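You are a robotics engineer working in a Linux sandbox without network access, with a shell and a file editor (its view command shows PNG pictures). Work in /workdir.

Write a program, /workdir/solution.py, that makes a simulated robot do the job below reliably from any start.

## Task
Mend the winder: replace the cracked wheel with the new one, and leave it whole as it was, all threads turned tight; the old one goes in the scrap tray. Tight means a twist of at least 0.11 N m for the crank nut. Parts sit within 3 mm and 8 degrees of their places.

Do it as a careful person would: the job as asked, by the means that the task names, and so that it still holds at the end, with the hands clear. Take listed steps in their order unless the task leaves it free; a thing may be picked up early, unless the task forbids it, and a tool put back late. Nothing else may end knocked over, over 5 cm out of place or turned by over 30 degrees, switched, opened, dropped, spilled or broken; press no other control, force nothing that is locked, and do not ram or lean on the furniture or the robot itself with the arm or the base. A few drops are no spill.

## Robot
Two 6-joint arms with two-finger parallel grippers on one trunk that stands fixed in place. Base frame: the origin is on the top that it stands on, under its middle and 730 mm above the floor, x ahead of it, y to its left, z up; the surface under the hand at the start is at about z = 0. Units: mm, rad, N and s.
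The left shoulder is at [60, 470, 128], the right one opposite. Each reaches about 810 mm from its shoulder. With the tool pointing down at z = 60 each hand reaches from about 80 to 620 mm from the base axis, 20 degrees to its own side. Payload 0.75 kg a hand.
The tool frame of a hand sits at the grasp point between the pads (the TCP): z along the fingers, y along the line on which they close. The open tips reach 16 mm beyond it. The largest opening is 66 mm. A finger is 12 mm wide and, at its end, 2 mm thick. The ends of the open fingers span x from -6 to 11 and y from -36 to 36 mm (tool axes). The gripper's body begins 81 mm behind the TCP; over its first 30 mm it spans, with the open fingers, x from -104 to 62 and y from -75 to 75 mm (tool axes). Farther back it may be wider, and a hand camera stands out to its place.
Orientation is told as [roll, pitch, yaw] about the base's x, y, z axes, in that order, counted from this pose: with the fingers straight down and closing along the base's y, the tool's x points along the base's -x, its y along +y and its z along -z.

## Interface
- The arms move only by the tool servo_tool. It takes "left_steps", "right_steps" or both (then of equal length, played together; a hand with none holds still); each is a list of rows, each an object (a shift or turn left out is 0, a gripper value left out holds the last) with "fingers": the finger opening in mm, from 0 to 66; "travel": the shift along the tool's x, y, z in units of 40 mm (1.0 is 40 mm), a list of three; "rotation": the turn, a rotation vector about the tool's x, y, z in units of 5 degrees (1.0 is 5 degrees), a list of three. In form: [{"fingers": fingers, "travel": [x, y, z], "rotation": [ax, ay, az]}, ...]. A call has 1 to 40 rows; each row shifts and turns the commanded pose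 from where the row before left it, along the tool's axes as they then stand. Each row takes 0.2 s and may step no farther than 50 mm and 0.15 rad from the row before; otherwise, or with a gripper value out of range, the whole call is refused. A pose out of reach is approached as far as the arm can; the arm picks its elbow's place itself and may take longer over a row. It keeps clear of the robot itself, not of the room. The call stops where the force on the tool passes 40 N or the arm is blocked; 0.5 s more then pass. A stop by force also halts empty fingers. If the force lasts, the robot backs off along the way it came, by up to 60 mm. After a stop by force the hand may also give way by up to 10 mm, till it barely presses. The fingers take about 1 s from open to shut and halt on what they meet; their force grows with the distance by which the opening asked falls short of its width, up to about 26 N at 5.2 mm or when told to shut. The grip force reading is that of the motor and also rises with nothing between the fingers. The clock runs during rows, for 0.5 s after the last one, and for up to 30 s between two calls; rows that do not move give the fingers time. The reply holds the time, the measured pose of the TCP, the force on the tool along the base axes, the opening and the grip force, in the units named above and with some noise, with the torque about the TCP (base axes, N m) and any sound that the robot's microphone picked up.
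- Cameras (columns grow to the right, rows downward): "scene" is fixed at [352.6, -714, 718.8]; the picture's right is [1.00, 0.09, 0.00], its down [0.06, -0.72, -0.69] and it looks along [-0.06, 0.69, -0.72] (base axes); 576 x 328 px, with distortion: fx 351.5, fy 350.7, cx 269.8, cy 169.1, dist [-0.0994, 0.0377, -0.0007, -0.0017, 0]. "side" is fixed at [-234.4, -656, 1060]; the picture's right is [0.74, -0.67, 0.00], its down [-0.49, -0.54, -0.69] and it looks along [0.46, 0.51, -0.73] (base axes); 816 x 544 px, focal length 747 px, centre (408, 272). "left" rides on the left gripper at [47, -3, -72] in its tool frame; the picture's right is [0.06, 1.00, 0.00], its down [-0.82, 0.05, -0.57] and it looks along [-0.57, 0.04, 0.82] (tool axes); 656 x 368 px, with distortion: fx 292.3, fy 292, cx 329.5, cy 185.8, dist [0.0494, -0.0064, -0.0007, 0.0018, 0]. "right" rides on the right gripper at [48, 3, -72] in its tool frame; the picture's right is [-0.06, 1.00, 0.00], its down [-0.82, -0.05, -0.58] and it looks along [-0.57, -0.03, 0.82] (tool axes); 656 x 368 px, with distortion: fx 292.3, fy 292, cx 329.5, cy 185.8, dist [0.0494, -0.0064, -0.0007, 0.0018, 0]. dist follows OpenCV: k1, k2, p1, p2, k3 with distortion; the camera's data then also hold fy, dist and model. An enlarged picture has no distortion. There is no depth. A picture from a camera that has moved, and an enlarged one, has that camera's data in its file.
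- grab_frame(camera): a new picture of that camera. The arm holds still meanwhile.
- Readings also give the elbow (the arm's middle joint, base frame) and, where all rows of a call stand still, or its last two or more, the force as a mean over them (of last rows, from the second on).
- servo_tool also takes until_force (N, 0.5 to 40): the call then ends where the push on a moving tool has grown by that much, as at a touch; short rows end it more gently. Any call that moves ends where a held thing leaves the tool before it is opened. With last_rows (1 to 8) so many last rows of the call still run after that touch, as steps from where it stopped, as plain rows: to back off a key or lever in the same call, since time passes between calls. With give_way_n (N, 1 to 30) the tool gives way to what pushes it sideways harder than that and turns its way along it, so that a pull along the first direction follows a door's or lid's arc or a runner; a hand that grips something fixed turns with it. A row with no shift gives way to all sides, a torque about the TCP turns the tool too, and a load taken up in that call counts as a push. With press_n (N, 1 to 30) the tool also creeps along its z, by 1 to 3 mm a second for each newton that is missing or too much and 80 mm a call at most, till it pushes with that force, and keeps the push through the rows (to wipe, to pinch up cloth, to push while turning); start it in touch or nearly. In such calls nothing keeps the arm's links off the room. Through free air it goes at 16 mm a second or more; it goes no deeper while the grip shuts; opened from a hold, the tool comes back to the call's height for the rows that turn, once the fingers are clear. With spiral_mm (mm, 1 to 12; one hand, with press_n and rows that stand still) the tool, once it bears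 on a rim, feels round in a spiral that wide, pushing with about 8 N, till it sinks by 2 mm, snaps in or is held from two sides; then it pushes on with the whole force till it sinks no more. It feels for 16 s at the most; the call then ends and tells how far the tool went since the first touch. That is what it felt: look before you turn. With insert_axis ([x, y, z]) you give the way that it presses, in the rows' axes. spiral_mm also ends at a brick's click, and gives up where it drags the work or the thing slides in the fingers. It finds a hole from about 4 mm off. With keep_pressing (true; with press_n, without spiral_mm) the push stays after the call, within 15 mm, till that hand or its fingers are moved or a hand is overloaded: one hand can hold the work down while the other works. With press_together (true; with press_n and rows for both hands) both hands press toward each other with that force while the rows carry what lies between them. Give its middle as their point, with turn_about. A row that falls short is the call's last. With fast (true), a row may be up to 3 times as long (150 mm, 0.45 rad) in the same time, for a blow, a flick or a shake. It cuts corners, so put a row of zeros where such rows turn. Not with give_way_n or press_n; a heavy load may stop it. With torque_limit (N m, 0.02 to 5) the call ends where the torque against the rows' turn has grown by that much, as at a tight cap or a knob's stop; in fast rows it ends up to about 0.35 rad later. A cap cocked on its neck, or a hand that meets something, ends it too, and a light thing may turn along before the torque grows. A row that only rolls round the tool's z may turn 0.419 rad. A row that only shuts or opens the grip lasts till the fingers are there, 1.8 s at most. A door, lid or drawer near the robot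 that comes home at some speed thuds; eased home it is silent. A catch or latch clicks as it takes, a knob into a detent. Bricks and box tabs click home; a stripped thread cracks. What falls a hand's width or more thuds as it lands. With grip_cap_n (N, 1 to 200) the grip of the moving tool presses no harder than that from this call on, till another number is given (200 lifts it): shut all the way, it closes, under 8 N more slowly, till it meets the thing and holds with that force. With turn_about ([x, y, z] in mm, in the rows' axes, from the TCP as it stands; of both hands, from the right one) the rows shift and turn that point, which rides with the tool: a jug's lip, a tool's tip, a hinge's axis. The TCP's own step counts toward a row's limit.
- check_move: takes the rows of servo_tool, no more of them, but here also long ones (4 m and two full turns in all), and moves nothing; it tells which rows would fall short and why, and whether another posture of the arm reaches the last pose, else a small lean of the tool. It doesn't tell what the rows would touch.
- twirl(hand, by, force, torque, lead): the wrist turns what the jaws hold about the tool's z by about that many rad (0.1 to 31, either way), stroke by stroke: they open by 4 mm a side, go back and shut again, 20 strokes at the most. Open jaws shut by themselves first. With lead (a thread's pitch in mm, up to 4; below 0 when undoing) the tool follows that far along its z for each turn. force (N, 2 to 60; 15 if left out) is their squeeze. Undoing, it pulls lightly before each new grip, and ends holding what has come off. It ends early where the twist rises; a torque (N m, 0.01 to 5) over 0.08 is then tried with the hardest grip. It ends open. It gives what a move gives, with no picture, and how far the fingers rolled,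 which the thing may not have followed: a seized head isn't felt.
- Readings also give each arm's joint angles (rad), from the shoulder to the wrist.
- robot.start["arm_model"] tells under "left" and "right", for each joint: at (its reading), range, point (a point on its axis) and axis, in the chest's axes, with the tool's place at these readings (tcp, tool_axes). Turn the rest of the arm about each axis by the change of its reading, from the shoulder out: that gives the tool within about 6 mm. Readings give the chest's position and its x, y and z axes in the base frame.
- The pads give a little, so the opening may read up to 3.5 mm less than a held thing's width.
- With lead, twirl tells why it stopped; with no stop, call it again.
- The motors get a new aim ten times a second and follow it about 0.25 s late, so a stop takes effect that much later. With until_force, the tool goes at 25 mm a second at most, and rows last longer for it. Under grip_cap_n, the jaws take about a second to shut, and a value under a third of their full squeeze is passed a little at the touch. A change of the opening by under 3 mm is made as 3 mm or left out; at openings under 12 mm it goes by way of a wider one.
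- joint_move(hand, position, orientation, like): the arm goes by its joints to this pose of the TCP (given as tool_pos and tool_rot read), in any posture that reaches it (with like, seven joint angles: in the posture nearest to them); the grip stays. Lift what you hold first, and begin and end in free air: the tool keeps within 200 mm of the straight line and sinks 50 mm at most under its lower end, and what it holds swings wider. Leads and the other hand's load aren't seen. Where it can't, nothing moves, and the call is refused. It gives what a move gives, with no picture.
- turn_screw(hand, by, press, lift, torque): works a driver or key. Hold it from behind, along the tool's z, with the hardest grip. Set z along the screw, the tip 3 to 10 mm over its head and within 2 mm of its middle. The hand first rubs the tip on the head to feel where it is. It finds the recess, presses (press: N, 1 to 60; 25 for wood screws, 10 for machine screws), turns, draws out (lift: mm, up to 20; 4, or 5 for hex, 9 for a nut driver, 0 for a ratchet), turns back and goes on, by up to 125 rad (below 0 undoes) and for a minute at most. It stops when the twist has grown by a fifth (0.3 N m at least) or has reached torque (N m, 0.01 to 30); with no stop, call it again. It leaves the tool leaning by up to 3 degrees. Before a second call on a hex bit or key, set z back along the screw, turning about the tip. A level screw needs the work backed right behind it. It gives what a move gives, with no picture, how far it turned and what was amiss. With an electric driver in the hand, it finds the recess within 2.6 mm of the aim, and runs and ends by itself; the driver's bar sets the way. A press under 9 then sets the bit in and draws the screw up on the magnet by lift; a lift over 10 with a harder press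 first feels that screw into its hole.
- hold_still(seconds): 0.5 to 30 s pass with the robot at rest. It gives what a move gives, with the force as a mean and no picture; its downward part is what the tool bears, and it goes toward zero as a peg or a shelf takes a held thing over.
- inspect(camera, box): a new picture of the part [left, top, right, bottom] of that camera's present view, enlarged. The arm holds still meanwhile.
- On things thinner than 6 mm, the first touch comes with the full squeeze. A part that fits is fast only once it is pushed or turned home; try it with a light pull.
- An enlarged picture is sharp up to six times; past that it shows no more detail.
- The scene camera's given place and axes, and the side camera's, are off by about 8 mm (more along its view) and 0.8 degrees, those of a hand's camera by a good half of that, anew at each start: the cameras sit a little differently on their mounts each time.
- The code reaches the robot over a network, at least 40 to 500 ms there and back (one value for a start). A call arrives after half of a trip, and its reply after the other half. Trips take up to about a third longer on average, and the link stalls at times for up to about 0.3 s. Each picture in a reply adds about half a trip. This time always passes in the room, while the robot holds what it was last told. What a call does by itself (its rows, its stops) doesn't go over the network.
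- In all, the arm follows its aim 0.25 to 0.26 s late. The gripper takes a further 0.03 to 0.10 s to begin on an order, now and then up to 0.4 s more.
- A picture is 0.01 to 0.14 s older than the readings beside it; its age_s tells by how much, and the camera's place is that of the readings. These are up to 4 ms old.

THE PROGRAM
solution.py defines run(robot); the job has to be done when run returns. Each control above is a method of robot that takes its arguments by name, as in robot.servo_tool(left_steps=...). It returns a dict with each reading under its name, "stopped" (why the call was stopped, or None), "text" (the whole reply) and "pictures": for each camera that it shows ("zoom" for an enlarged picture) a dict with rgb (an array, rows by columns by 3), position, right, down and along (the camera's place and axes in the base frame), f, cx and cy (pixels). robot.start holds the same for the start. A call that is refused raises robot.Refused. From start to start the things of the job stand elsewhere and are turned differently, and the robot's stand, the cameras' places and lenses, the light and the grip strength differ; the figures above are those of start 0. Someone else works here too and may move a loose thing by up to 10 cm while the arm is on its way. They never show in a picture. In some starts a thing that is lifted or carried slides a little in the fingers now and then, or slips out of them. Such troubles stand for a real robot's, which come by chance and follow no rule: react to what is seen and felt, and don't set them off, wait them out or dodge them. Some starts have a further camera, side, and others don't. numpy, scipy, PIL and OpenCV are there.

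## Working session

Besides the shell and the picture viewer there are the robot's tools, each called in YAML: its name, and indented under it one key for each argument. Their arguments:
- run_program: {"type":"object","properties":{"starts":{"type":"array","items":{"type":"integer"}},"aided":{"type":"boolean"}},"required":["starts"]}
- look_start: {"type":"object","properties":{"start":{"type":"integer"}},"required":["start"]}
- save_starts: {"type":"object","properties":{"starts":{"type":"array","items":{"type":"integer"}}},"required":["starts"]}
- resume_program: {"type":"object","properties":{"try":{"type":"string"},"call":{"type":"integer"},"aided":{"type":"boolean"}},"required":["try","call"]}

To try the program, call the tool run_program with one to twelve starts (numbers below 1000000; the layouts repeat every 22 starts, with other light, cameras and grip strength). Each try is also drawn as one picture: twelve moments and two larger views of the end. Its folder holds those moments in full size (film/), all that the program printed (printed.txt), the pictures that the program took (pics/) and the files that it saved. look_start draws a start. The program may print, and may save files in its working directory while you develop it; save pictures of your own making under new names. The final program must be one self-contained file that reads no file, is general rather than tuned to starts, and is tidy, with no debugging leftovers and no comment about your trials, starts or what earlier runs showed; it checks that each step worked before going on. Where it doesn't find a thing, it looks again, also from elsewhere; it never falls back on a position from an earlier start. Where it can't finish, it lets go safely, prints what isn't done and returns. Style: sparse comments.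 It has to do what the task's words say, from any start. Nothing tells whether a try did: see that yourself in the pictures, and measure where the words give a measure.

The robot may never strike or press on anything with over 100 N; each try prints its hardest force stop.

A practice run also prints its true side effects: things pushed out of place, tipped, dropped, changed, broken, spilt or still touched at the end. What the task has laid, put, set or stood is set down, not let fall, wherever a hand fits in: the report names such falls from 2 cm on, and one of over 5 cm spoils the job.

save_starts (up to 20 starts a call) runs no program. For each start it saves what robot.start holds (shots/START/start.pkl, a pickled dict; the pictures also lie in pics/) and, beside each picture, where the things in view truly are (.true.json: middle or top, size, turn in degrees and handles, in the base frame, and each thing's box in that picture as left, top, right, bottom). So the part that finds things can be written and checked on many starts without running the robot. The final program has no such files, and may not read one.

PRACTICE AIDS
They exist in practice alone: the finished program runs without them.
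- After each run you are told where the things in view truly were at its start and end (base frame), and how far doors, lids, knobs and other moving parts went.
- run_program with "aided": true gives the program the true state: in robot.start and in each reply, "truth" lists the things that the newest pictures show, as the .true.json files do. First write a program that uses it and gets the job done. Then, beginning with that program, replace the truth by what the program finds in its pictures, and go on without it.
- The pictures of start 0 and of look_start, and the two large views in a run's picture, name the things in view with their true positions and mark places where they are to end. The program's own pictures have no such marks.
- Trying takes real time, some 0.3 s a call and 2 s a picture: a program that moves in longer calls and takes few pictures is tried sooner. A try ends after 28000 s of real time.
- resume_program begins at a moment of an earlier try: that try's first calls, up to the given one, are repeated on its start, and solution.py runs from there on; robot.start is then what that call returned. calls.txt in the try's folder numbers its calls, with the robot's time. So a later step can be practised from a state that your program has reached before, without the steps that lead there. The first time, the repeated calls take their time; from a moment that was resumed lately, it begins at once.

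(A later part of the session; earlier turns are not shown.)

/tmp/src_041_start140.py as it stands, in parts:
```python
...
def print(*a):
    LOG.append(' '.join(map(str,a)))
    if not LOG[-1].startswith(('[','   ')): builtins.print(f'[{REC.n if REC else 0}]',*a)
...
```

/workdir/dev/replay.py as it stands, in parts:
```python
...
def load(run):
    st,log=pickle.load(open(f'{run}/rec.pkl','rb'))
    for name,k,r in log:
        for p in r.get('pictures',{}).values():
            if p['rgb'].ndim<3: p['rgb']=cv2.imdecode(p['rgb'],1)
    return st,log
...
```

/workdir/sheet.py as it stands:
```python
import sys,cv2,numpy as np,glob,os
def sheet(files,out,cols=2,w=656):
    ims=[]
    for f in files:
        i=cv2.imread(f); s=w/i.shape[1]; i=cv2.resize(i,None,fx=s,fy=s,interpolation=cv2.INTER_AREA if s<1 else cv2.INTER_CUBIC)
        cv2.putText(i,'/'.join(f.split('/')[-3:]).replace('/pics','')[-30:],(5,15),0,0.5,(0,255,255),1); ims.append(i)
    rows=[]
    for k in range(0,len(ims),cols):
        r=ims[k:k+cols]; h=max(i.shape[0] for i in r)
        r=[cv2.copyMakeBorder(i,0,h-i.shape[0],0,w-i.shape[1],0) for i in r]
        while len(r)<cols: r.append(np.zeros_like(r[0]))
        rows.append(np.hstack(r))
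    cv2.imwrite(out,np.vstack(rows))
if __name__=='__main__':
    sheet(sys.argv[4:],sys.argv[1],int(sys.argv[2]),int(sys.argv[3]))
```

```bash
cd /workdir; awk '/===== fit the new wheel/{f=1} /===== start the nut/{f=0} f' runs/044_start174/log.txt | cut -c1-200
```

```text
[133 272s] ===== fit the new wheel
[137 282s] candidates [[2.14, 385.0, 332.5, 0.0], [0.94, 362.5, 332.5, 0.0], [0.81, 377.5, 310.0, 0.0]]
[137 282s] see new wheel: n 145 share 0.96 d [ 1.4 -1.4 -1.2] [0.  0.2 0. ] sd [0.1 0.2 0.5] [0.3 0.3 5.8]
[137 282s]     new wheel [386.9 334.4   7.7] yaw 0.0 tip [0. 0.] | tool [385.3 369.5 174.5] yaw -90.3 tip [-0.4  0.2]
[140 288s] see new wheel: n 140 share 1.00 d [1.2 0.8 0.6] [ 0.1  0.  -0.1] sd [0.1 0.1 0.2] [0.2 0.2 5.8]
[140 288s]     new wheel [387.8 334.9   8. ] yaw 0.0 tip [ 0.1 -0. ] | tool [387.6 334.3  90.2] yaw 0.3 tip [ 0.3 -0.1]
[141 288s] see new wheel: n 47 share 1.00 d [ 0. -0.  0.] [ 0.1 -0.  -0. ] sd [0.1 0.1 0.2] [0.1 0.1 5.8]
[141 288s]     new wheel [387.8 334.8   8. ] yaw 0.0 tip [ 0.  -0.1] | tool [387.6 334.3  90.2] yaw 0.3 tip [ 0.3 -0. ]
[141 288s] boss -24.999999999999996 2.496288516791753
[142 291s] settled in 1 [1.2 0.5 0. ] [-2. -6.  1.]
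[143 293s] settled in 1 [-0.1 -0.2 -0.5] [ 2.  4. -2.]
[143 293s] pick [ 0.01  0.23 -0.51  0.   -0.   -0.  ]
[147 302s] see winder: n 84 share 1.00 d [-0.3 -2.1 -0. ] [-0.   0.1  0.1] sd [0.5 0.4 0.7] [0.2 0.1 0.3]
[147 302s]     winder [327.8  91.2   0. ] yaw -0.5 tip [0. 0.] | tool [226.9  95.7 122. ] yaw 89.1 tip [-0.1 -0.6]
[149 305s] see held new wheel: n 118 share 1.00 d [-0.  -0.1 -2. ] [0.2 0.1 0. ] sd [0.1 0.1 0.1] [0.2 0.2 0.1]
[149 305s]     grip [-0.1  2.3 33.8] yaw 89.9 tip [-0.2 -0.1]
[151 308s] settled in 2 [-0.2 -0.1 -0.6] [2. 0. 0.]
[152 310s] slip [-0.3  0.5 45.8] yaw 0.3 tip [ 0.4 -0.3] wanted 48.6 [-0.7, 1.2, -0.2]
[153 311s] slip [ 0.2  0.3 40.7] yaw 0.2 tip [-0.  0.] wanted 40.8 [-0.1, -1.3, 0.5]
[154 313s] slip [-0.1  0.6 37.6] yaw -0.2 tip [ 0.2 -0.2] wanted 35.7 [-2.8, 2.0, 6.2]
[156 314s] see held new wheel: n 119 share 1.00 d [-0.   0.3  0. ] [0.7 0.1 0. ] sd [0.1 0.1 0.1] [0.1 0.1 0.1]
[156 314s]     grip [-0.1  2.5 33.7] yaw 89.9 tip [-0.2  0.5]
[158 317s] settled in 2 [ 0.4 -0.2 -0.4] [-11.  -9.  -1.]
[159 319s] slip [ 0.1 -0.3 38.1] yaw -0.1 tip [0.  0.1] wanted 36.0 [0.0, -0.7, 4.5]
[161 320s] see held new wheel: n 118 share 1.00 d [-0.   0.5  0. ] [ 1.2  0.1 -0. ] sd [0.1 0.1 0.1] [0.1 0.1 0.1]
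[161 320s]     grip [-0.1  2.7 33.7] yaw 89.9 tip [-0.4  1.8]
[163 323s] settled in 2 [ 0.1 -0.   0.4] [-4. -8. -0.]
[164 325s] slip [ 0.8  0.3 38. ] yaw -0.1 tip [0.3 0. ] wanted 35.7 [-0.6, 1.2, 6.1]
[166 326s] see held new wheel: n 116 share 1.00 d [-0.   0.5  0. ] [ 1.1  0.1 -0. ] sd [0.1 0.1 0.1] [0.1 0.1 0.1]
[166 326s]     grip [-0.2  2.8 33.6] yaw 89.9 tip [-0.5  2.9]
[174 337s] settled in 8 [-0.4  0.9 -0.5] [-1. -1.  0.]
[175 338s] slip [ 0.3  0.3 39.1] yaw 0.0 tip [-0.2  0.2] wanted 36.5 [0.5, -0.9, 0.1]
[176 340s] slip [-0.4  1.1 37.2] yaw 0.0 tip [-0.   0.1] wanted 34.1 [-0.4, 1.6, 4.6]
[178 341s] see held new wheel: n 116 share 1.00 d [-0. -0.  0.] [-0.  0. -0.] sd [0.1 0.1 0.1] [0.1 0.2 0.1]
[178 341s]     grip [-0.1  2.9 33.6] yaw 89.9 tip [-0.5  2.9]
[183 348s] settled in 5 [ 0.2  0.  -0. ] [-4. -6.  1.]
[184 350s] slip [-0.6  0.9 34.7] yaw 0.3 tip [-0.  -0.1] wanted 35.2 [1.1, -1.3, -0.1]
[185 351s] slip [-0.7  0.9 29.3] yaw 0.0 tip [ 0.1 -0.3] wanted 29.7 [0.4, 1.1, 0.9]
[186 353s] slip [-0.5  1.  23.4] yaw -0.0 tip [-0.  -0.2] wanted 24.3 [-0.8, 1.2, 1.1]
[187 355s] slip [-0.5  0.7 14. ] yaw 0.1 tip [-0.  -0.1] wanted 14.4 [0.3, 0.4, 1.5]
[188 357s] slip [-0.8  1.1  4.4] yaw 0.1 tip [ 0.1 -0.3] wanted 5.0 [0.7, 0.9, -0.2]
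[189 359s] slip [-0.7  0.9  0.1] yaw 0.0 tip [-0.  -0.1] wanted -1.5 [-1.1, 0.9, 6.8]
[192 362s] see new wheel: n 126 share 0.99 d [ 0.1  0.4 -0.3] [0.3 0.7 0. ] sd [0.1 0.1 0.2] [0.3 0.4 5.8]
[192 362s]     new wheel [327.1  92.2  29.9] yaw -0.5 tip [ 0.7 -0.3] | tool [328.   94.2 114.2] yaw 89.9 tip [-0.6  2.7]
[192 362s] ===== fit the crank
[194 364s] see winder: n 166 share 1.00 d [-0.5  1.2  0.1] [ 0.  0. -0.] sd [0.1 0.1 0.2] [0.1 0.1 0.2]
[194 364s]     winder [327.4  92.1   0. ] yaw -0.4 tip [0. 0.] | tool [328.6  93.5 113.4] yaw 89.5 tip [-0.2  0.2]
[195 364s] boss 3.999999999999999 2.226376901059471
[198 370s] see crank: n 96 share 0.81 d [ 0.9 -0.5  0.5] [-0.1 -0.1  0.9] sd [0.1 0.2 0.5] [0.3 0.3 0.1]
[198 370s]     crank [156.3 208.3   0.1] yaw -29.4 tip [-0.  0.] | tool [159.6 216.1  68.2] yaw 59.6 tip [-0.   0.2]
[200 374s] settled in 2 [1.  0.2 0.8] [ 4.  3. -1.]
[203 378s] settled in 3 [ 0.3 -0.4 -0. ] [ 7.  4. -3.]
[203 378s] pick [-0.25  0.53 -0.03  0.01  0.   -0.  ]
[207 386s] see winder: n 2 share 0.02 d [0.2 0.1 0. ] [-0. -0.  0.] sd [1.  1.2 1.5] [0.3 0.2 1.2]
[207 386s] see winder: n 5 share 0.05 d [9.3 4.2 0.2] [-0.  -0.  -0.5] sd [2.9 1.4 1.5] [0.3 0.2 3.9]
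[209 389s] see winder: n 4 share 0.05 d [-0.8 -3.4  0. ] [-0.  -0.  -0.6] sd [3.7 3.5 1.6] [0.3 0.2 3.7]
[209 389s] see winder: n 6 share 0.07 d [ 5.9 12.2  0. ] [ 0. -0.  0.] sd [3.3 1.2 1.6] [0.3 0.2 6.7]
[211 392s] see winder: n 2 share 0.02 d [4.8 3.8 0.1] [-0. -0.  0.] sd [2.2 1.4 1.7] [0.3 0.3 6.8]
[211 392s] see winder: n 7 share 0.06 d [11.3 -7.4  0.1] [-0.  -0.  -1.7] sd [0.9 1.4 1.7] [0.3 0.3 1.1]
Could not fit the crank at this go: the winder is not where it stood.
[211 392s] ===== let go
[214 400s] see held crank: n 13 share 0.13 d [-0.1 -2.5 -1.3] [-0.3 -0.1 -0.1] sd [0.8 0.6 1.3] [1.  0.9 1. ]
[215 400s] see held crank: n 18 share 0.17 d [ 9.6 -2.3 -2. ] [-0.4  2.9  1.2] sd [0.7 2.1 3.9] [6.6 2.4 1.4]
[216 403s] settled in 1 [ 0.6  1.7 -2. ] [12.  4. -3.]
[217 405s] set down [154.2 209.3  16.3] yaw -30.3 tip [0.1 0.3] 16.0 16.3 5.0
[218 406s] set down [154.5 210.   12.9] yaw -30.3 tip [0.1 0.3] 12.5 12.9 5.4
[219 408s] set down [154.4 210.    8.7] yaw -30.4 tip [ 0.4 -0.2] 9.0 8.7 4.5
[220 409s] set down [154.6 210.    5.2] yaw -30.5 tip [0.3 0. ] 5.5 5.2 4.0
[221 411s] set down [154.9 210.6   1.5] yaw -30.3 tip [ 0.3 -0.1] 2.0 1.5 4.1
[222 412s] set down [154.4 211.   -1.3] yaw -30.4 tip [ 0.3 -0.1] -1.5 -1.3 6.8
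[225 418s] ===== check on the winder
[228 425s] candidates [[1.75, 382.3, 69.62, -0.36], [1.21, 359.8, 74.62, -0.18], [1.21, 349.8, -35.38, -0.18]]
[228 425s] see winder: n 334 share 0.96 d [ 54.9 -22.7  -0.6] [ -0.2  -0.1 -17.3] sd [0.2 0.2 0.4] [0.2 0.1 0.1]
[228 425s]     winder [381.   70.3  -0. ] yaw -17.8 tip [0. 0.] | tool [330.8 131.6 215.9] yaw -89.6 tip [ 0.6 -0.7]
[228 425s] ===== fit the crank
[230 432s] see winder: n 193 share 1.00 d [0.3 0.2 0.6] [-0.1 -0.1 -0.4] sd [0.1 0.1 0.2] [0.2 0.2 0.2]
[230 432s]     winder [380.8  70.9  -0. ] yaw -18.2 tip [0. 0.] | tool [383.4  73.3 108.7] yaw 72.2 tip [0.2 0. ]
[231 432s] boss 3.999999999999999 2.857871690958569
[234 438s] see crank: n 101 share 0.85 d [-0.7  2.4  0.1] [ 0.1 -0.   1. ] sd [0.1 0.2 0.5] [0.3 0.3 0.1]
[234 438s]     crank [154.9 212.8   0.1] yaw -29.4 tip [-0. -0.] | tool [157.7 217.5  68.7] yaw 59.8 tip [-0.1  0. ]
[235 441s] settled in 1 [-0.  -0.9  0.1] [-3. -1.  2.]
[236 443s] settled in 1 [-0.  -0.1 -0.6] [-2. -2.  1.]
[236 443s] pick [-0.11  0.01 -0.58 -0.   -0.    0.  ]
[240 451s] see winder: n 131 share 1.00 d [-0.7  0.1 -0.3] [ 0.  -0.  -0.1] sd [0.1 0.2 0.3] [0.2 0.2 0.2]
[240 451s]     winder [379.9  70.9  -0. ] yaw -18.2 tip [0. 0.] | tool [394.6 105.7 111.5] yaw 71.7 tip [0.4 0.1]
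[241 451s] see held crank: n 85 share 0.85 d [-0.1 -0.9  0.1] [-0.4  0.1  0. ] sd [0.1 0.2 0.4] [0.5 0.4 0.2]
[241 451s]     grip [ 0.1 10.2 18.3] yaw 89.9 tip [-0.1 -0.2]
[242 454s] settled in 0 [ 0.9  0.3 -1.3] [ 2. -2.  3.]
[247 460s] settled in 5 [ 0.3 -0.3  1.4] [ 3.  3. -1.]
[248 462s] slip [ 0.6 -0.2  6.5] yaw 0.0 tip [-0.5  0.2] wanted 6.6 [1.3, -0.4, 1.4]
[249 463s] slip [0.8 0.1 0.1] yaw 0.1 tip [-0.4  0.2] wanted 1.5 [1.7, -1.9, 1.6]
[250 465s] slip [ 0.7 -0.1 -0.9] yaw 0.1 tip [-0.2  0. ] wanted -1.5 [-2.6, 1.7, 0.2]
[254 470s] see crank: n 100 share 0.92 d [-0.   0.2 -0.4] [-3.8 -0.   0.1] sd [0.1 0.2 0.5] [0.4 0.4 0.1]
[254 470s]     crank [380.8  70.7  59.7] yaw -17.9 tip [1.1 3.6] | tool [384.3  80.5 125.7] yaw 72.0 tip [-0.1 -0. ]
```

```bash
cd /workdir; awk '/===== start the nut/{f=1} /===== tighten/{f=0} f' runs/044_start154/log.txt | cut -c1-200
```

```text
[199 326s] ===== start the nut on its thread
[203 337s]    guess 0 [ 230.2 -149.5    0. ] yaw -176.0 tip [0. 0.] 69 0.72
[203 337s]    guess 2 [ 230.2 -149.5    0. ] yaw 4.0 tip [0. 0.] 34 0.34
[203 337s] see nut: n 70 share 0.73 d [-0.4 -0.6  1.2] [-0.1  0.   0. ] sd [0.1 0.2 0.3] [0.4 0.3 5.8]
[203 337s]     nut [ 230.4 -149.3    0.3] yaw -176.0 tip [0. 0.] | tool [ 226.7 -148.2   67.2] yaw 93.8 tip [-0.   0.1]
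[203 337s] roughness [3. 3.] [0.06 0.32 0.95]
[205 341s] settled in 2 [ 1.3 -0.4 -0.7] [ 6. -1. -5.]
[206 342s] settled in 1 [ 0.3 -0.   0.2] [ 0. -0. -6.]
[206 342s] pick [-0.06  0.34  0.23 -0.    0.   -0.01]
[210 349s] see winder: n 86 share 0.98 d [-0.5  0.9 -0.3] [-0.1 -0.1  1.2] sd [0.1 0.3 0.3] [0.3 0.2 0.4]
[210 349s]     winder [374.6 -10.2  -0. ] yaw 1.6 tip [-0. -0.] | tool [354.2 -10.7 120.3] yaw 90.6 tip [-0.8 -1.5]
[213 353s] see held nut: n 58 share 0.75 d [ 0.   0.1 -1.6] [3.4 0.2 0. ] sd [0.1 0.4 0.4] [0.6 0.4 0.1]
[213 353s]     grip [-0.1  1.3 20.8] yaw -89.7 tip [-0.1  3.3]
[213 353s] settled in 0 [-0.2 -0.1 -0.6] [ 8.  2. 27.]
[214 355s] slip [-0.3 -0.7  3.3] yaw -0.3 tip [ 0.  -0.2] wanted 3.6 [3.2, 5.7, 3.5]
[215 356s] slip [-0.2 -0.6  3.1] yaw -0.2 tip [0.4 0.2] wanted -1.5 [2.1, 2.4, 5.9]
[217 357s] see held nut: n 62 share 0.81 d [ 0.6 -0.1 -0.4] [-0.2  1.9  0. ] sd [0.4 0.1 0.4] [0.6 0.7 0.1]
[217 357s]     grip [-1.4 -0.1 21.1] yaw -0.0 tip [-1.9 -0.2]
[224 365s] settled in 7 [ 0.  -0.3 -0.2] [-1. -0.  0.]
[225 366s] slip [ 0.8  0.3 -0.6] yaw -0.1 tip [-0.3 -0. ] wanted 1.4 [1.5, 1.2, -3.0]
[227 371s] pull 0.0 [1.2, -0.2, -3.2]
[228 372s] pull 0.1 [-4.2, -4.0, -4.8]
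[230 375s] see held nut: n 57 share 0.74 d [-0.9 -0.2  0.5] [-1.6  0.2 -0. ] sd [0.3 0.1 0.3] [0.4 0.5 0.1]
[230 375s]     grip [-0.6 -0.4 20.6] yaw -0.0 tip [-2.1 -1.8]
[233 379s] settled in 3 [0.2 0.5 0.2] [ 1. -5.  1.]
[234 380s] slip [0.5 0.5 3.4] yaw 0.1 tip [-0.3 -0.1] wanted 2.8 [1.8, 3.0, 0.1]
[235 382s] slip [ 0.5  0.6 -0.3] yaw -0.0 tip [-0.4 -0. ] wanted -1.5 [2.9, 3.5, 1.3]
[237 386s] pull 0.0 [3.4, 4.2, 1.7]
[238 387s] pull 0.1 [-2.9, -4.2, -4.9]
[240 391s] see held nut: n 59 share 0.78 d [-0.1 -0.1 -0.6] [-0.7  0.9  0. ] sd [0.4 0.1 0.4] [0.4 0.6 0.1]
[240 391s]     grip [-0.7 -0.6 21.2] yaw -0.0 tip [-3.  -2.5]
[248 400s] settled in 8 [ 0.7  1.  -0.9] [ 1. -0.  1.]
[249 401s] slip [1.1 0.8 3.9] yaw -0.0 tip [-0.5 -0.4] wanted 3.9 [-2.8, -3.3, 2.5]
[250 402s] slip [ 0.3  0.6 -0. ] yaw -0.0 tip [-0.1 -0.1] wanted -1.1 [2.4, 2.9, 0.6]
[252 407s] pull 0.1 [-2.7, -4.1, -3.4]
[253 408s] pull -0.0 [-2.3, -3.1, -3.8]
[255 412s] see held nut: n 64 share 0.81 d [-0.1 -0.2 -0.5] [-1.1  1.4  0. ] sd [0.4 0.1 0.4] [0.4 0.6 0.1]
[255 412s]     grip [-1.2 -0.9 21.7] yaw -0.0 tip [-4.5 -3.6]
Could not start the nut on its thread at this go: the thread does not take.
[255 412s] ===== let go
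[258 418s] see held nut: n 58 share 0.75 d [ 0.2 -0.  -0.2] [ 0.  -0.1  0. ] sd [0.4 0.1 0.4] [0.4 0.5 1.7]
[258 418s]     grip [-1.3 -0.9 21.9] yaw -0.0 tip [-4.4 -3.6]
[259 420s] settled in 1 [-0.   0.8  1.9] [ 1.  1. -4.]
[260 422s] set down [ 230.5 -150.     0.7] yaw -176.1 tip [-0.1 -0. ] -1.5 0.7 6.9
[263 426s] ===== check on the winder
[266 432s] candidates [[1.68, 369.63, -7.66, 0.03], [1.39, 369.63, 14.84, 0.03], [1.29, 392.13, 2.34, -0.15]]
[266 432s] see winder: n 258 share 0.96 d [-5.8 -1.3  0.6] [0.1 0.1 0.3] sd [0.1 0.3 0.4] [0.1 0.2 0.1]
[266 432s]     winder [369.5 -11.9   0. ] yaw 1.9 tip [-0. -0.] | tool [ 374.8 -144.   218.3] yaw 90.5 tip [0.1 0.1]
[266 432s] ===== start the nut on its thread
[269 437s]    guess 0 [ 230.5 -150.     0. ] yaw -176.1 tip [0. 0.] 67 0.7
[269 437s]    guess 2 [ 230.5 -150.     0. ] yaw 3.9 tip [0. 0.] 27 0.27
[269 437s] see nut: n 67 share 0.70 d [-0.2  0.   0.3] [0. 0. 0.] sd [0.1 0.1 0.3] [0.3 0.3 5.8]
[269 437s]     nut [ 230.7 -150.     0.1] yaw -176.1 tip [-0.  0.] | tool [ 229.4 -149.    71.1] yaw 94.2 tip [-0.1 -0.4]
[269 437s] roughness [2. 2.] [0.04 0.32 0.95]
[270 440s] settled in 1 [-1.3 -0.2 -1.2] [-5.  4. -1.]
[273 443s] settled in 3 [ 0.7 -0.  -0.1] [-2. -3. -6.]
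[273 443s] pick [-0.06  0.7  -0.05 -0.   -0.   -0.01]
[277 451s] see winder: n 84 share 0.97 d [ 4.2  1.6 -0.4] [-0.  0.  0.] sd [0.1 0.2 0.2] [0.2 0.2 0.3]
[277 451s]     winder [372.9  -9.9  -0. ] yaw 1.6 tip [-0. -0.] | tool [347.2 -12.2 121.9] yaw 91.4 tip [-0.3 -0.3]
[280 454s] see held nut: n 56 share 0.73 d [ 0.2  0.1 -0.1] [ 1.2 -0.2 -0. ] sd [0.1 0.4 0.4] [0.6 0.4 0.1]
[280 454s]     grip [-0.1  0.8 19.6] yaw -89.6 tip [0.1 1.1]
[282 456s] settled in 2 [0.1 0.5 1.3] [-1.  0. -1.]
[283 458s] slip [-0.1  0.4  3.2] yaw -0.1 tip [-0.1 -0. ] wanted 1.7 [-0.7, -0.1, 1.4]
[284 459s] slip [0. 1. 3.] yaw -0.2 tip [ 0.  -0.3] wanted -1.5 [-1.4, -2.4, 0.3]
[285 461s] slip [-0.5  1.  -0.3] yaw -0.0 tip [ 0.2 -0. ] wanted -1.5 [2.6, 4.0, 5.2]
[287 465s] pull 0.1 [-2.4, -3.6, -7.1]
```

```bash
cd /workdir; awk '/===== take the crank/{f=1} /===== take the cracked/{f=0} f' runs/044_start164/log.txt | cut -c1-260; echo; grep -E "  winder|=====" runs/044_start171/log.txt | cut -c1-120
```

```text
[69 132s] ===== take the crank off
[72 137s] see winder: n 174 share 0.97 d [-1.6  1.5 -0.1] [ 0.  -0.  -0.1] sd [0.1 0.1 0.2] [0.1 0.1 0.1]
[72 137s]     winder [319.2  40.2   0. ] yaw -0.4 tip [ 0. -0.] | tool [301.8  40.8 176.1] yaw -0.1 tip [ 0.4 -0.5]
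[73 137s] see crank: n 86 share 0.99 d [ 0.4  0.4 -0.5] [-0.3 -0.   1. ] sd [0.2 0.2 0.6] [0.5 0.5 0.2]
[73 137s]     crank [319.2  40.3  57.6] yaw 0.5 tip [-0.   0.3] | tool [301.5  40.5 176.1] yaw -0.2 tip [ 0.4 -0.5]
[76 143s] see crank: n 102 share 0.94 d [ 0.2 -0.8  0.9] [-2.2 -0.8 -0.8] sd [0.1 0.1 0.4] [0.5 0.4 0.1]
[76 143s]     crank [319.4  39.7  58.4] yaw -0.3 tip [-0.8  2.5] | tool [320.8  50.  124.8] yaw 90.5 tip [-0.3  0. ]
[77 145s] settled in 1 [0.2 1.  0.6] [ 6.  0. -1.]
[78 147s] settled in 1 [-0.3  0.5  0.1] [ 3.  0. -1.]
[78 147s] pick [ 0.5  -0.29  0.05  0.    0.   -0.  ]
   [81] servo_tool > stopped in row 8 (left hand): the held thing left the tool; the commanded pose is now the measured one stopped in row 8 (left hand): the held thing left the tool; the commanded pose is now the measured one
Could not take the crank off at this go: the crank slipped out of the fingers.
[81 156s] ===== let go
[83 158s] ===== check on the winder
[83 158s] ===== get back the part that fell
[86 166s] sighting [(0.45, 1, '[285.8 -26.2  25. ] yaw 117.9 tip [0. 0.]'), (0.45, 1, '[285.8 -26.2  44.4] yaw 117.9 tip [0. 0.]'), (0.45, 1, '[285.8 -26.2  69. ] yaw 117.9 tip [-3.9 -7.5]'), (0.45, 1, '[303.3  -9.7  68.2] yaw 130.4 tip [-22.7 -38.5]'), (0.42,
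[87 166s]    guess 1 [285.8 -26.2  25. ] yaw 117.9 tip [0. 0.] 19 0.25
[87 166s]    guess 1 [285.8 -26.2  44.4] yaw 117.9 tip [0. 0.] 9 0.09
[87 166s]    guess 1 [285.8 -26.2  69. ] yaw 117.9 tip [-3.9 -7.5] 12 0.12
[87 166s]    guess 1 [303.3  -9.7  68.2] yaw 130.4 tip [-22.7 -38.5] 16 0.19
[87 166s]    guess 2 [259.5  20.8   8. ] yaw 119.9 tip [0. 0.] 5 0.13
[87 166s]    guess 2 [259.5  20.8  44.4] yaw 119.9 tip [0. 0.] 9 0.1
[87 166s]    guess 2 [259.5  20.8  76.9] yaw 119.9 tip [ 3.  -3.7] 7 0.08
[87 166s]    guess 2 [283.3  17.1  47.5] yaw 115.2 tip [-44.6   9.7] 14 0.11
[87 166s]    guess 3 [291.7  34.2  25. ] yaw 151.4 tip [0. 0.] 10 0.13
[87 166s]    guess 3 [291.7  34.2  58. ] yaw 151.4 tip [0. 0.] 13 0.12
[87 166s]    guess 3 [291.7  34.2  55.5] yaw 151.4 tip [-9.4 10.7] 11 0.1
[87 166s]    guess 3 [299.   63.7  71.5] yaw 165.2 tip [-23.7 -37.8] 17 0.14
[87 166s] see crank: n 21 share 0.29 d [ 2.6  6.8 -1.3] [-2.  -2.2  1.9] sd [5.1 2.4 3.6] [2.4 1.4 1.4]
[87 166s] sighting [(0.49, 2, '[205.6 129.2   8. ] yaw -11.2 tip [0. 0.]'), (0.49, 2, '[205.6 129.2   0. ] yaw -11.2 tip [0. 0.]'), (0.49, 2, '[205.6 129.2   7.7] yaw -11.2 tip [-1.9  1.7]'), (0.49, 2, '[206.6 130.3   7.2] yaw -11.1 tip [-6.3 -2.3]'), (0.54, 3
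[88 166s]    guess 2 [205.6 129.2   8. ] yaw -11.2 tip [0. 0.] 61 0.8
[88 166s]    guess 2 [205.6 129.2   0. ] yaw -11.2 tip [0. 0.] 50 0.66
[88 166s]    guess 2 [205.6 129.2   7.7] yaw -11.2 tip [-1.9  1.7] 68 1.0
[88 166s]    guess 2 [206.6 130.3   7.2] yaw -11.1 tip [-6.3 -2.3] 69 1.0
[88 166s]    guess 3 [200.6 102.5   8. ] yaw -13.6 tip [0. 0.] 36 0.39
[88 166s]    guess 3 [200.6 102.5   0. ] yaw -13.6 tip [0. 0.] 31 0.43
[88 166s]    guess 3 [200.6 102.5  17.2] yaw -13.6 tip [-18.1  24.9] 40 0.68
[88 166s]    guess 3 [196.1 122.1   1.9] yaw -8.3 tip [-9.9 -7. ] 24 0.25
[88 166s] see crank: n 68 share 1.00 d [-0.8  3.9  3.2] [ 2.  -2.5  2.2] sd [0.5 1.3 2.4] [0.5 2.1 1.1]
[88 166s]     crank [205.3 133.5  10. ] yaw -9.0 tip [-4.6  0.1] | tool [218.9 179.6 178.4] yaw -90.1 tip [-0.3  0.4]
[91 177s] see crank: n 52 share 0.84 d [2.6 0.6 2.2] [-0.8 -2.1  1.3] sd [0.1 0.3 0.7] [0.5 0.5 0.2]
[91 177s]     crank [207.4 133.9  12. ] yaw -7.8 tip [-6.5  1.1] | tool [200.1 128.2  83.4] yaw -99.0 tip [-4.4  0.1]
[92 179s] settled in 1 [0.1 0.9 0.1] [ 0. -1.  1.]
[93 181s] settled in 1 [-0.   0.4 -0.3] [-0. -1.  3.]
[93 181s] pick [-0.43  0.15 -0.29  0.   -0.    0.  ]
[98 201s] see held crank: n 23 share 1.00 d [-0.2  1.8 -1.9] [ 0.5  0.  -0.3] sd [0.2 0.7 0.7] [1.9 0.8 0.4]
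[98 201s]     grip [ 0.3 -5.1 25.8] yaw -89.8 tip [0.1 0.1]
[99 203s] settled in 1 [ 1.2 -0.3  0.3] [-0. -5.  1.]
[100 205s] set down [410.1 405.3   4.1] yaw -128.0 tip [-0.3 -0. ] -1.5 4.1 16.5
[105 213s] see crank: n 107 share 0.94 d [ 1.4 -2.2  0.5] [-0.3 -1.4  0.9] sd [0.1 0.3 0.2] [0.3 0.1 0.2]
[105 213s]     crank [409.5 405.6   0.1] yaw -126.3 tip [0.1 0. ] | tool [436.1 384.2  58.7] yaw 142.8 tip [ 34.8 -28.1]
[107 216s] settled in 2 [-0.1  0.3  0.7] [-0. -4. -3.]
[109 218s] settled in 2 [0.3 0.2 0.7] [ 5. -0. -1.]
[109 218s] pick [ 0.41  0.25  0.51 -0.    0.    0.  ]
Could not get back the part that fell at this go: the left hand cannot reach [424. 442. 152.].
[111 222s] ===== let go
[114 248s] settled in 1 [ 0.1  0.3 -0.9] [-5.  3.  2.]
[115 249s] set down [335.2 405.   15.6] yaw -6.2 tip [-0. -0.] 16.0 15.6 1.4
[116 250s] set down [336.  405.3  13. ] yaw -6.3 tip [-0.3  0.1] 12.5 13.0 -0.3
[117 252s] set down [336.1 405.1   9.6] yaw -6.3 tip [-0.2 -0.1] 9.0 9.6 1.2
[118 253s] set down [335.6 405.2   5.8] yaw -6.3 tip [-0.2 -0. ] 5.5 5.8 0.4
[119 254s] set down [336.  405.1   1.4] yaw -6.3 tip [-0.1 -0. ] 2.0 1.4 0.2
[120 255s] set down [335.7 405.1   1. ] yaw -6.3 tip [-0. -0.] -1.5 1.0 7.7
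[123 260s] ===== check on the winder
[123 260s] ===== get back the part that fell
[126 266s] sighting [(0.6, 0, '[334.5 403.4   0. ] yaw -6.3 tip [0. 0.]')]
[127 266s] see crank: n 93 share 0.91 d [-0.2 -0.5 -2. ] [0.1 0.1 0.6] sd [0.1 0.3 0.8] [0.3 0.4 0.2]
[127 266s]     crank [335.4 403.1  -0.3] yaw -5.7 tip [-0. -0.] | tool [335.4 440.6 179.4] yaw -89.8 tip [-0.5  0. ]
[130 271s] see crank: n 71 share 0.91 d [-0.6  2.1  1.4] [ 0.  -0.1  0.1] sd [0.1 0.2 0.5] [0.3 0.4 0.2]
[130 271s]     crank [334.8 404.8   0.2] yaw -5.6 tip [-0. -0.] | tool [335.2 409.1  66. ] yaw -95.5 tip [ 0.3 -0.2]
[131 273s] settled in 1 [-0.6 -0.7 -0.1] [-3. -4. -4.]
[132 274s] settled in 1 [-0.5  0.2  0.1] [4. 1. 5.]
[132 274s] pick [-0.13  0.52  0.09 -0.   -0.    0.  ]
[136 285s] see held crank: n 58 share 1.00 d [-0.1  0.7  0.6] [-0.4  0.   0.1] sd [0.2 0.2 0.3] [0.5 1.  0.2]
[136 285s]     grip [ 0.1  5.5 17.4] yaw -90.7 tip [-0.1 -0.3]
[137 287s] settled in 1 [-1.3 -0.8  0.7] [-4.  4.  4.]
[138 288s] set down [125.1 230.4  -0.9] yaw -35.5 tip [-0.  0.] -1.5 -0.9 8.1

[0 0s] ===== find the winder
[8 15s]     winder [321.6 -12.7   0. ] yaw 2.9 tip [0. 0.] | tool [ 322.6 -140.9  213.7] yaw 89.8 tip [-1.4  1.1]
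[10 19s]     winder [328.  -11.8  -0. ] yaw -0.1 tip [ 0. -0.] | tool [293.9 -11.9 156.2] yaw 0.1 tip [0.7 0.3]
[10 19s] ===== take the nut off
[13 25s]     winder [327.8 -11.4  -0. ] yaw -0.0 tip [ 0. -0.] | tool [330.8 -10.2 132.8] yaw 89.9 tip [-0.5  0.1]
[72 137s] ===== take the crank off
[75 145s]     winder [324.7 -11.2   0. ] yaw 0.1 tip [-0.  0.] | tool [331.8  30.8 208.6] yaw -87.3 tip [0.1 6.1]
[77 149s]     winder [324.7 -11.3   0. ] yaw 0.4 tip [-0.  0.] | tool [301.8 -13.5 158.9] yaw 0.7 tip [-2.   3.2]
[80 152s]     winder [325.  -11.2   0. ] yaw 0.4 tip [-0.  0.] | tool [306.4 -11.3 177.9] yaw 0.4 tip [-3.   5.9]
[95 179s] ===== take the cracked wheel off
[108 207s] ===== put the cracked wheel in the tray
[121 227s] ===== fit the new wheel
[139 261s]     winder [324.4 -12.8   0. ] yaw 0.5 tip [0. 0.] | tool [221.6  -9.1 118.6] yaw 90.2 tip [0.5 6. ]
[160 289s] ===== fit the crank
[162 291s]     winder [323.6 -11.7   0. ] yaw 0.4 tip [0. 0.] | tool [324.5 -10.3 116.2] yaw 90.6 tip [-0.1  3.7]
[173 307s]     winder [323.7 -11.8   0. ] yaw 0.6 tip [0. 0.] | tool [324.5  24.1 110.7] yaw 90.1 tip [-0.2  3.6]
[182 319s] ===== start the nut on its thread
[194 344s]     winder [325.2 -11.2   0. ] yaw 0.5 tip [0. 0.] | tool [301.2 -11.9 120.5] yaw 90.9 tip [0.2 0.4]
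[224 381s] ===== tighten the nut
[292 489s] ===== set the crank as it stood
[295 493s]     winder [321.7 -14.6   0. ] yaw 1.8 tip [0. 0.] | tool [306.4 -11.9 179.7] yaw 0.0 tip [-0.3 -0.8]
[296 493s] ===== bring the hands to rest
```

```bash
cd /workdir; python3 sheet.py pics/a.png 3 620 runs/044_start174/ov/{194_winder,198_crank,207_winder,209_winder,211_winder,214_held_crank}.jpg; python3 - <<'EOF'
import pickle
st,log=pickle.load(open('/workdir/runs/044_start174/rec.pkl','rb'))
for i,(n,k,r) in enumerate(log[193:216],194):
    print(i,n,len(k.get('left_steps',[])),r.get('clock'),r.get('left_tool_pos'),r.get('left_force'),r.get('left_finger_gap'),[l for l in r['text'].split('\n') if 'sound' in l or 'hear' in l])
EOF
ls runs/044_start174 runs/044_start174/film; cat runs/044_start174/printed.txt
```

```text
194 grab_frame 0 None None None None []
195 inspect 0 None None None None []
196 servo_tool 3 367.1 [323.7, 94.2, 115.9] [2.2, -2.5, 0.3] 48.1 []
197 servo_tool 9 369.8 [155.5, 219.2, 68.9] [1.2, -0.8, 2.6] 48.1 []
198 inspect 0 None None None None []
199 servo_tool 6 372.7 [155.7, 219.7, 37.6] [0.0, -0.8, 1.3] 48.1 []
200 servo_tool 2 373.9 [156.4, 219.9, 36.1] [1.1, -2.8, -1.2] 48.1 []
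201 servo_tool 4 375.6 [156.5, 219.9, 20.0] [0.4, 0.4, 1.4] 48.1 []
202 servo_tool 2 376.8 [156.5, 219.4, 18.9] [0.9, -2.2, 0.5] 48.1 []
203 servo_tool 2 378.1 [157.3, 220.5, 18.9] [-0.6, -2.6, -1.7] 48.1 []
204 servo_tool 3 379.9 [157.0, 220.8, 19.1] [0.4, -0.5, -0.7] 30.9 []
205 servo_tool 6 382.0 [157.5, 220.1, 40.7] [1.0, 0.0, -2.1] 30.9 []
206 servo_tool 13 385.5 [316.7, 131.6, 109.8] [-5.1, 4.6, -1.2] 31.5 []
207 grab_frame 0 None None None None []
208 servo_tool 5 388.8 [303.8, 169.8, 125.9] [1.9, -3.4, 0.0] 31.2 []
209 grab_frame 0 None None None None []
210 servo_tool 5 391.8 [304.7, 91.0, 134.7] [-2.5, 3.5, -1.6] 31.2 []
211 grab_frame 0 None None None None []
212 servo_tool 6 395.0 [305.2, 89.9, 153.2] [-0.2, -0.6, -2.3] 31.2 []
213 servo_tool 13 400.1 [153.0, 208.1, 67.3] [-4.2, -1.7, 20.9] 30.9 []
214 inspect 0 None None None None []
215 inspect 0 None None None None []
216 servo_tool 5 403.4 [155.7, 220.5, 42.9] [-0.8, -2.4, 6.4] 30.9 []
runs/044_start174:
calls.txt
film
film.png
log.txt
ov
pics
printed.txt
rec.pkl
solution.py

runs/044_start174/film:
00_0s.png
01_27s.png
02_61s.png
03_90s.png
04_115s.png
05_150s.png
06_204s.png
07_255s.png
08_322s.png
09_400s.png
10_532s.png
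11_644s.png
[211] Could not fit the crank at this go: the winder is not where it stood.
[353] The winder is mended.
```

View /workdir/pics/a.png

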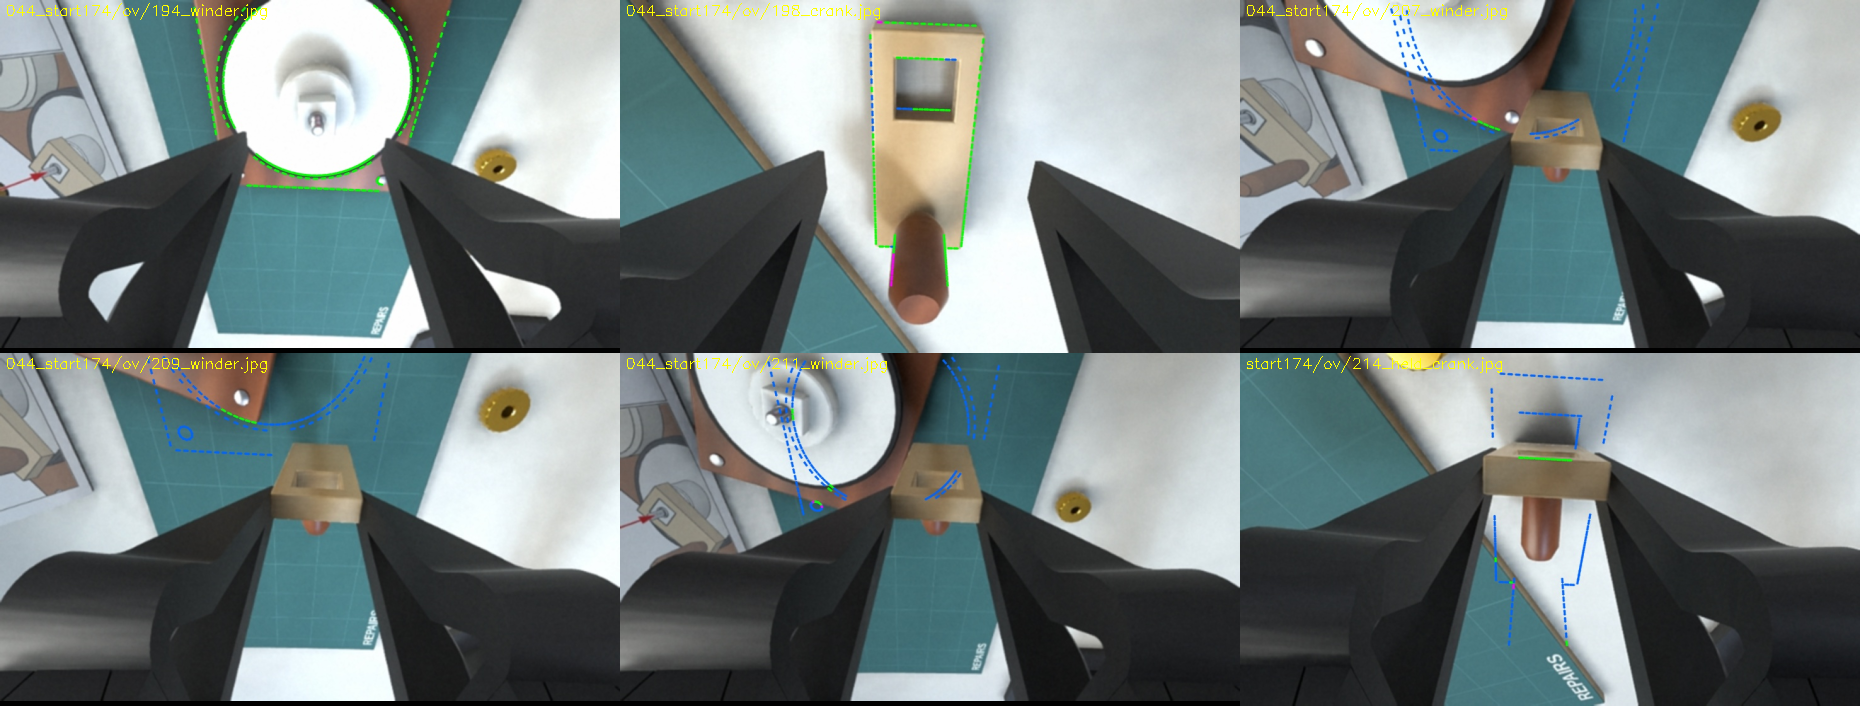

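```bash
cd /workdir; for d in runs/04[134]_start*; do echo -n "${d#runs/}: "; awk '/=====/{if($4=="take"&&$6=="nut")printf " UNDO"; if($4=="start")printf " START"} /\] pull/{gsub(/\]/,"",$7); printf " %s/%s",$4,$7} /Could not.*(nut off|start the nut)/{printf " FAIL"}' $d/log.txt; echo; done; grep -h "see held crank" runs/04[134]_*/log.txt | awk '{print $9}' | sort -n | head; grep -h -A1 "see held crank" runs/04[134]_*/log.txt | grep grip | sed 's/.*tip//' | tr '\n' ' '
```

```text
041_start140:  UNDO 0.1/-1.7 2.2/-2.6 START -0.1/-8.8
041_start141:  UNDO 2.6/-2.0 2.8/-2.6 START 0.1/-7.3
041_start142:  UNDO 1.7/-2.3 2.0/-2.3 START 0.2/-11.2
041_start143:  UNDO 1.1/-0.5 2.7/-2.2 START 0.0/-6.6
041_start144:  UNDO 2.2/-2.1 3.0/-1.6 START 0.2/-7.9
041_start145:  UNDO 1.8/-3.2 3.5/-2.0 START 0.2/-10.9
041_start146:  UNDO 1.8/-2.0 3.9/-1.6 START 0.2/-10.0
041_start147:  UNDO 4.1/-2.3 3.6/-1.4 START -0.0/-7.5
041_start148:  UNDO 3.6/-2.4 3.6/-1.6 START 0.2/-7.9
041_start149:  UNDO 2.6/-1.6 0.5/-1.4 START 0.1/-7.3
041_start150:  UNDO 1.3/-1.2 0.7/-3.6 START 0.1/-7.3
041_start151:  UNDO 1.4/-2.2 2.3/-2.7 START 0.2/-9.2
043_start152:  UNDO 1.8/-1.9 2.6/-3.1 START 0.2/-10.4
043_start153:  UNDO 0.8/-1.0 0.8/-2.9 START 0.2/-10.0
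043_start154:  UNDO 3.2/-1.7 1.6/-1.8
043_start155:  UNDO 3.8/-0.9 1.8/-2.8 START 0.1/-8.6
043_start156:  UNDO 2.7/-1.8 2.9/-2.4 START 0.1/-10.7
043_start157:  UNDO 1.9/-1.2 2.6/-1.7 START 0.0/-11.3
043_start158:  UNDO 2.2/-3.1 3.4/-2.1 FAIL START 0.2/-12.1
043_start159:  UNDO 1.5/-1.2 2.9/-2.4 START -0.0/-8.2
043_start160:  UNDO 0.7/-0.8 0.3/-2.2 START 0.1/-9.2
043_start161:  UNDO 3.3/-1.6 3.5/-2.0 START 0.0/-7.7
043_start162:  UNDO 4.3/-2.1 3.1/-2.6 START -0.2/-11.2
043_start163:  UNDO 0.0/-6.6 1.7/-2.0 3.5/-1.6 START 0.1/-11.3
044_start154:  UNDO -0.0/-6.0 3.6/-0.8 5.8/-1.4 START 0.0/-3.2 0.1/-4.8 0.0/1.7 0.1/-4.9 0.1/-3.4 -0.0/-3.8 FAIL START 0.1/-7.1
044_start164:  UNDO 2.2/-1.2 0.7/-3.0 START 0.0/-10.8
044_start165:  UNDO 0.5/-0.7 1.1/-2.0 START 0.0/-10.3
044_start166:  UNDO 2.1/-2.6 3.1/-2.9 START 0.2/-11.4
044_start167:  UNDO 2.5/-3.0 5.0/-2.3 START 0.2/-9.0
044_start168:  UNDO 1.1/-2.3 2.6/-2.5 START 0.1/-10.9
044_start169:  UNDO 3.8/-0.9 2.2/-2.2 START 0.0/-4.9 -0.0/-7.0
044_start170:  UNDO 2.1/-2.6 1.2/-2.3 START 0.3/-8.9
044_start171:  UNDO 3.7/0.2 1.4/-2.1 START 0.1/-3.8 0.0/-7.7
044_start172:  UNDO 3.0/-1.4 3.9/-1.7 START 0.2/-11.8
044_start173:  UNDO 1.5/-2.7 2.9/-1.5 START 0.3/-12.2
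044_start174:  UNDO 1.6/-2.5 2.6/-2.4 START 0.0/-5.1
0.13
0.17
0.17
0.22
0.71
0.78
0.78
0.79
0.81
0.82
 [ 0.5 -3.3]  [-0.3 -0. ]  [ 0.  -2.6]  [ 0.4 -0.3]  [ 0.1 -2.7]  [ 0.2 -0.2]  [ 0.1 -0. ]  [0.1 0. ]  [ 0.1 -0.1]  [ 0.  -3.4]  [0.3 0.1]  [-1.2 -3.3]  [-0.1  0.2]  [ 0.5 -0.4]  [ 1.  -0.4]  [ 0.9 -0.2]  [-0.2 -3. ]  [ 0.3 -0.1]  [0.2 5.7]  [-0.2 10.5]  [ 0.1 -4.6]  [-0.2  0.4]  [-0.4 -1.8]  [-0.1  1.6]  [-0.1  1.6]  [ 0.7 -2.6]  [-0.5  0.5]  [ 0.3 -2.8]  [ 0.8 -0.2]  [-0.1 -2.2]  [ 0.3 -0.1]  [ 0.2 -3.2]  [0.4 0.2]  [0.3 8.4]  [-0.8 -3.6]  [ 0.5 -2.7]  [ 0.5 -2.8]  [ 0.5 -2.9]  [ 0.1 -3.3]  [ 0.2 -3.1]  [0.6 0.3]  [ 0.4 -3. ]  [ 0.6 -0.1]  [ 0.6 -3.1]  [0.2 0.1]  [ 0.4 -3.2]  [1.  0.1]  [ 0.6 -2.9]  [0.7 0.3]  [ 0.3 -2.8]  [-0.7  0.3]  [ 0.1 -2.9]  [0.6 0. ]  [-0.2  7.7]  [ 1.1 12.6]  [ 0.9 13.2]  [ 0.7 13.6]  [ 0.4 14.5]  [0.1 0.1]  [-0.1 -0.3]  [ 0.4 -0.2]  [ 0.3 -2.4]  [1. 0.]  [0.8 0.7]  [-0.1 -3.2]  [ 0.2 -4.9]  [ 0.1 -2.8]  [ 0.7 -0.4]  [ 0.2 -3.1]  [-0.1  0.5]  [0.2 1.8]  [0.8 8.6]  [-0.2 -2.8]  [-0.5  0.2]  [0.1 0.5]  [0.1 0.6]  [0.  0.6]  [-0.2  0.5]  [-0.   3.5]  [-0.1 -2.4]  [0.5 0.7]  [-0.1  0.9]  [ 0.3 -3.3]  [-0.1 -0.1]  [ 0.4 -6.7]  [-0.1 -0.2] 
```

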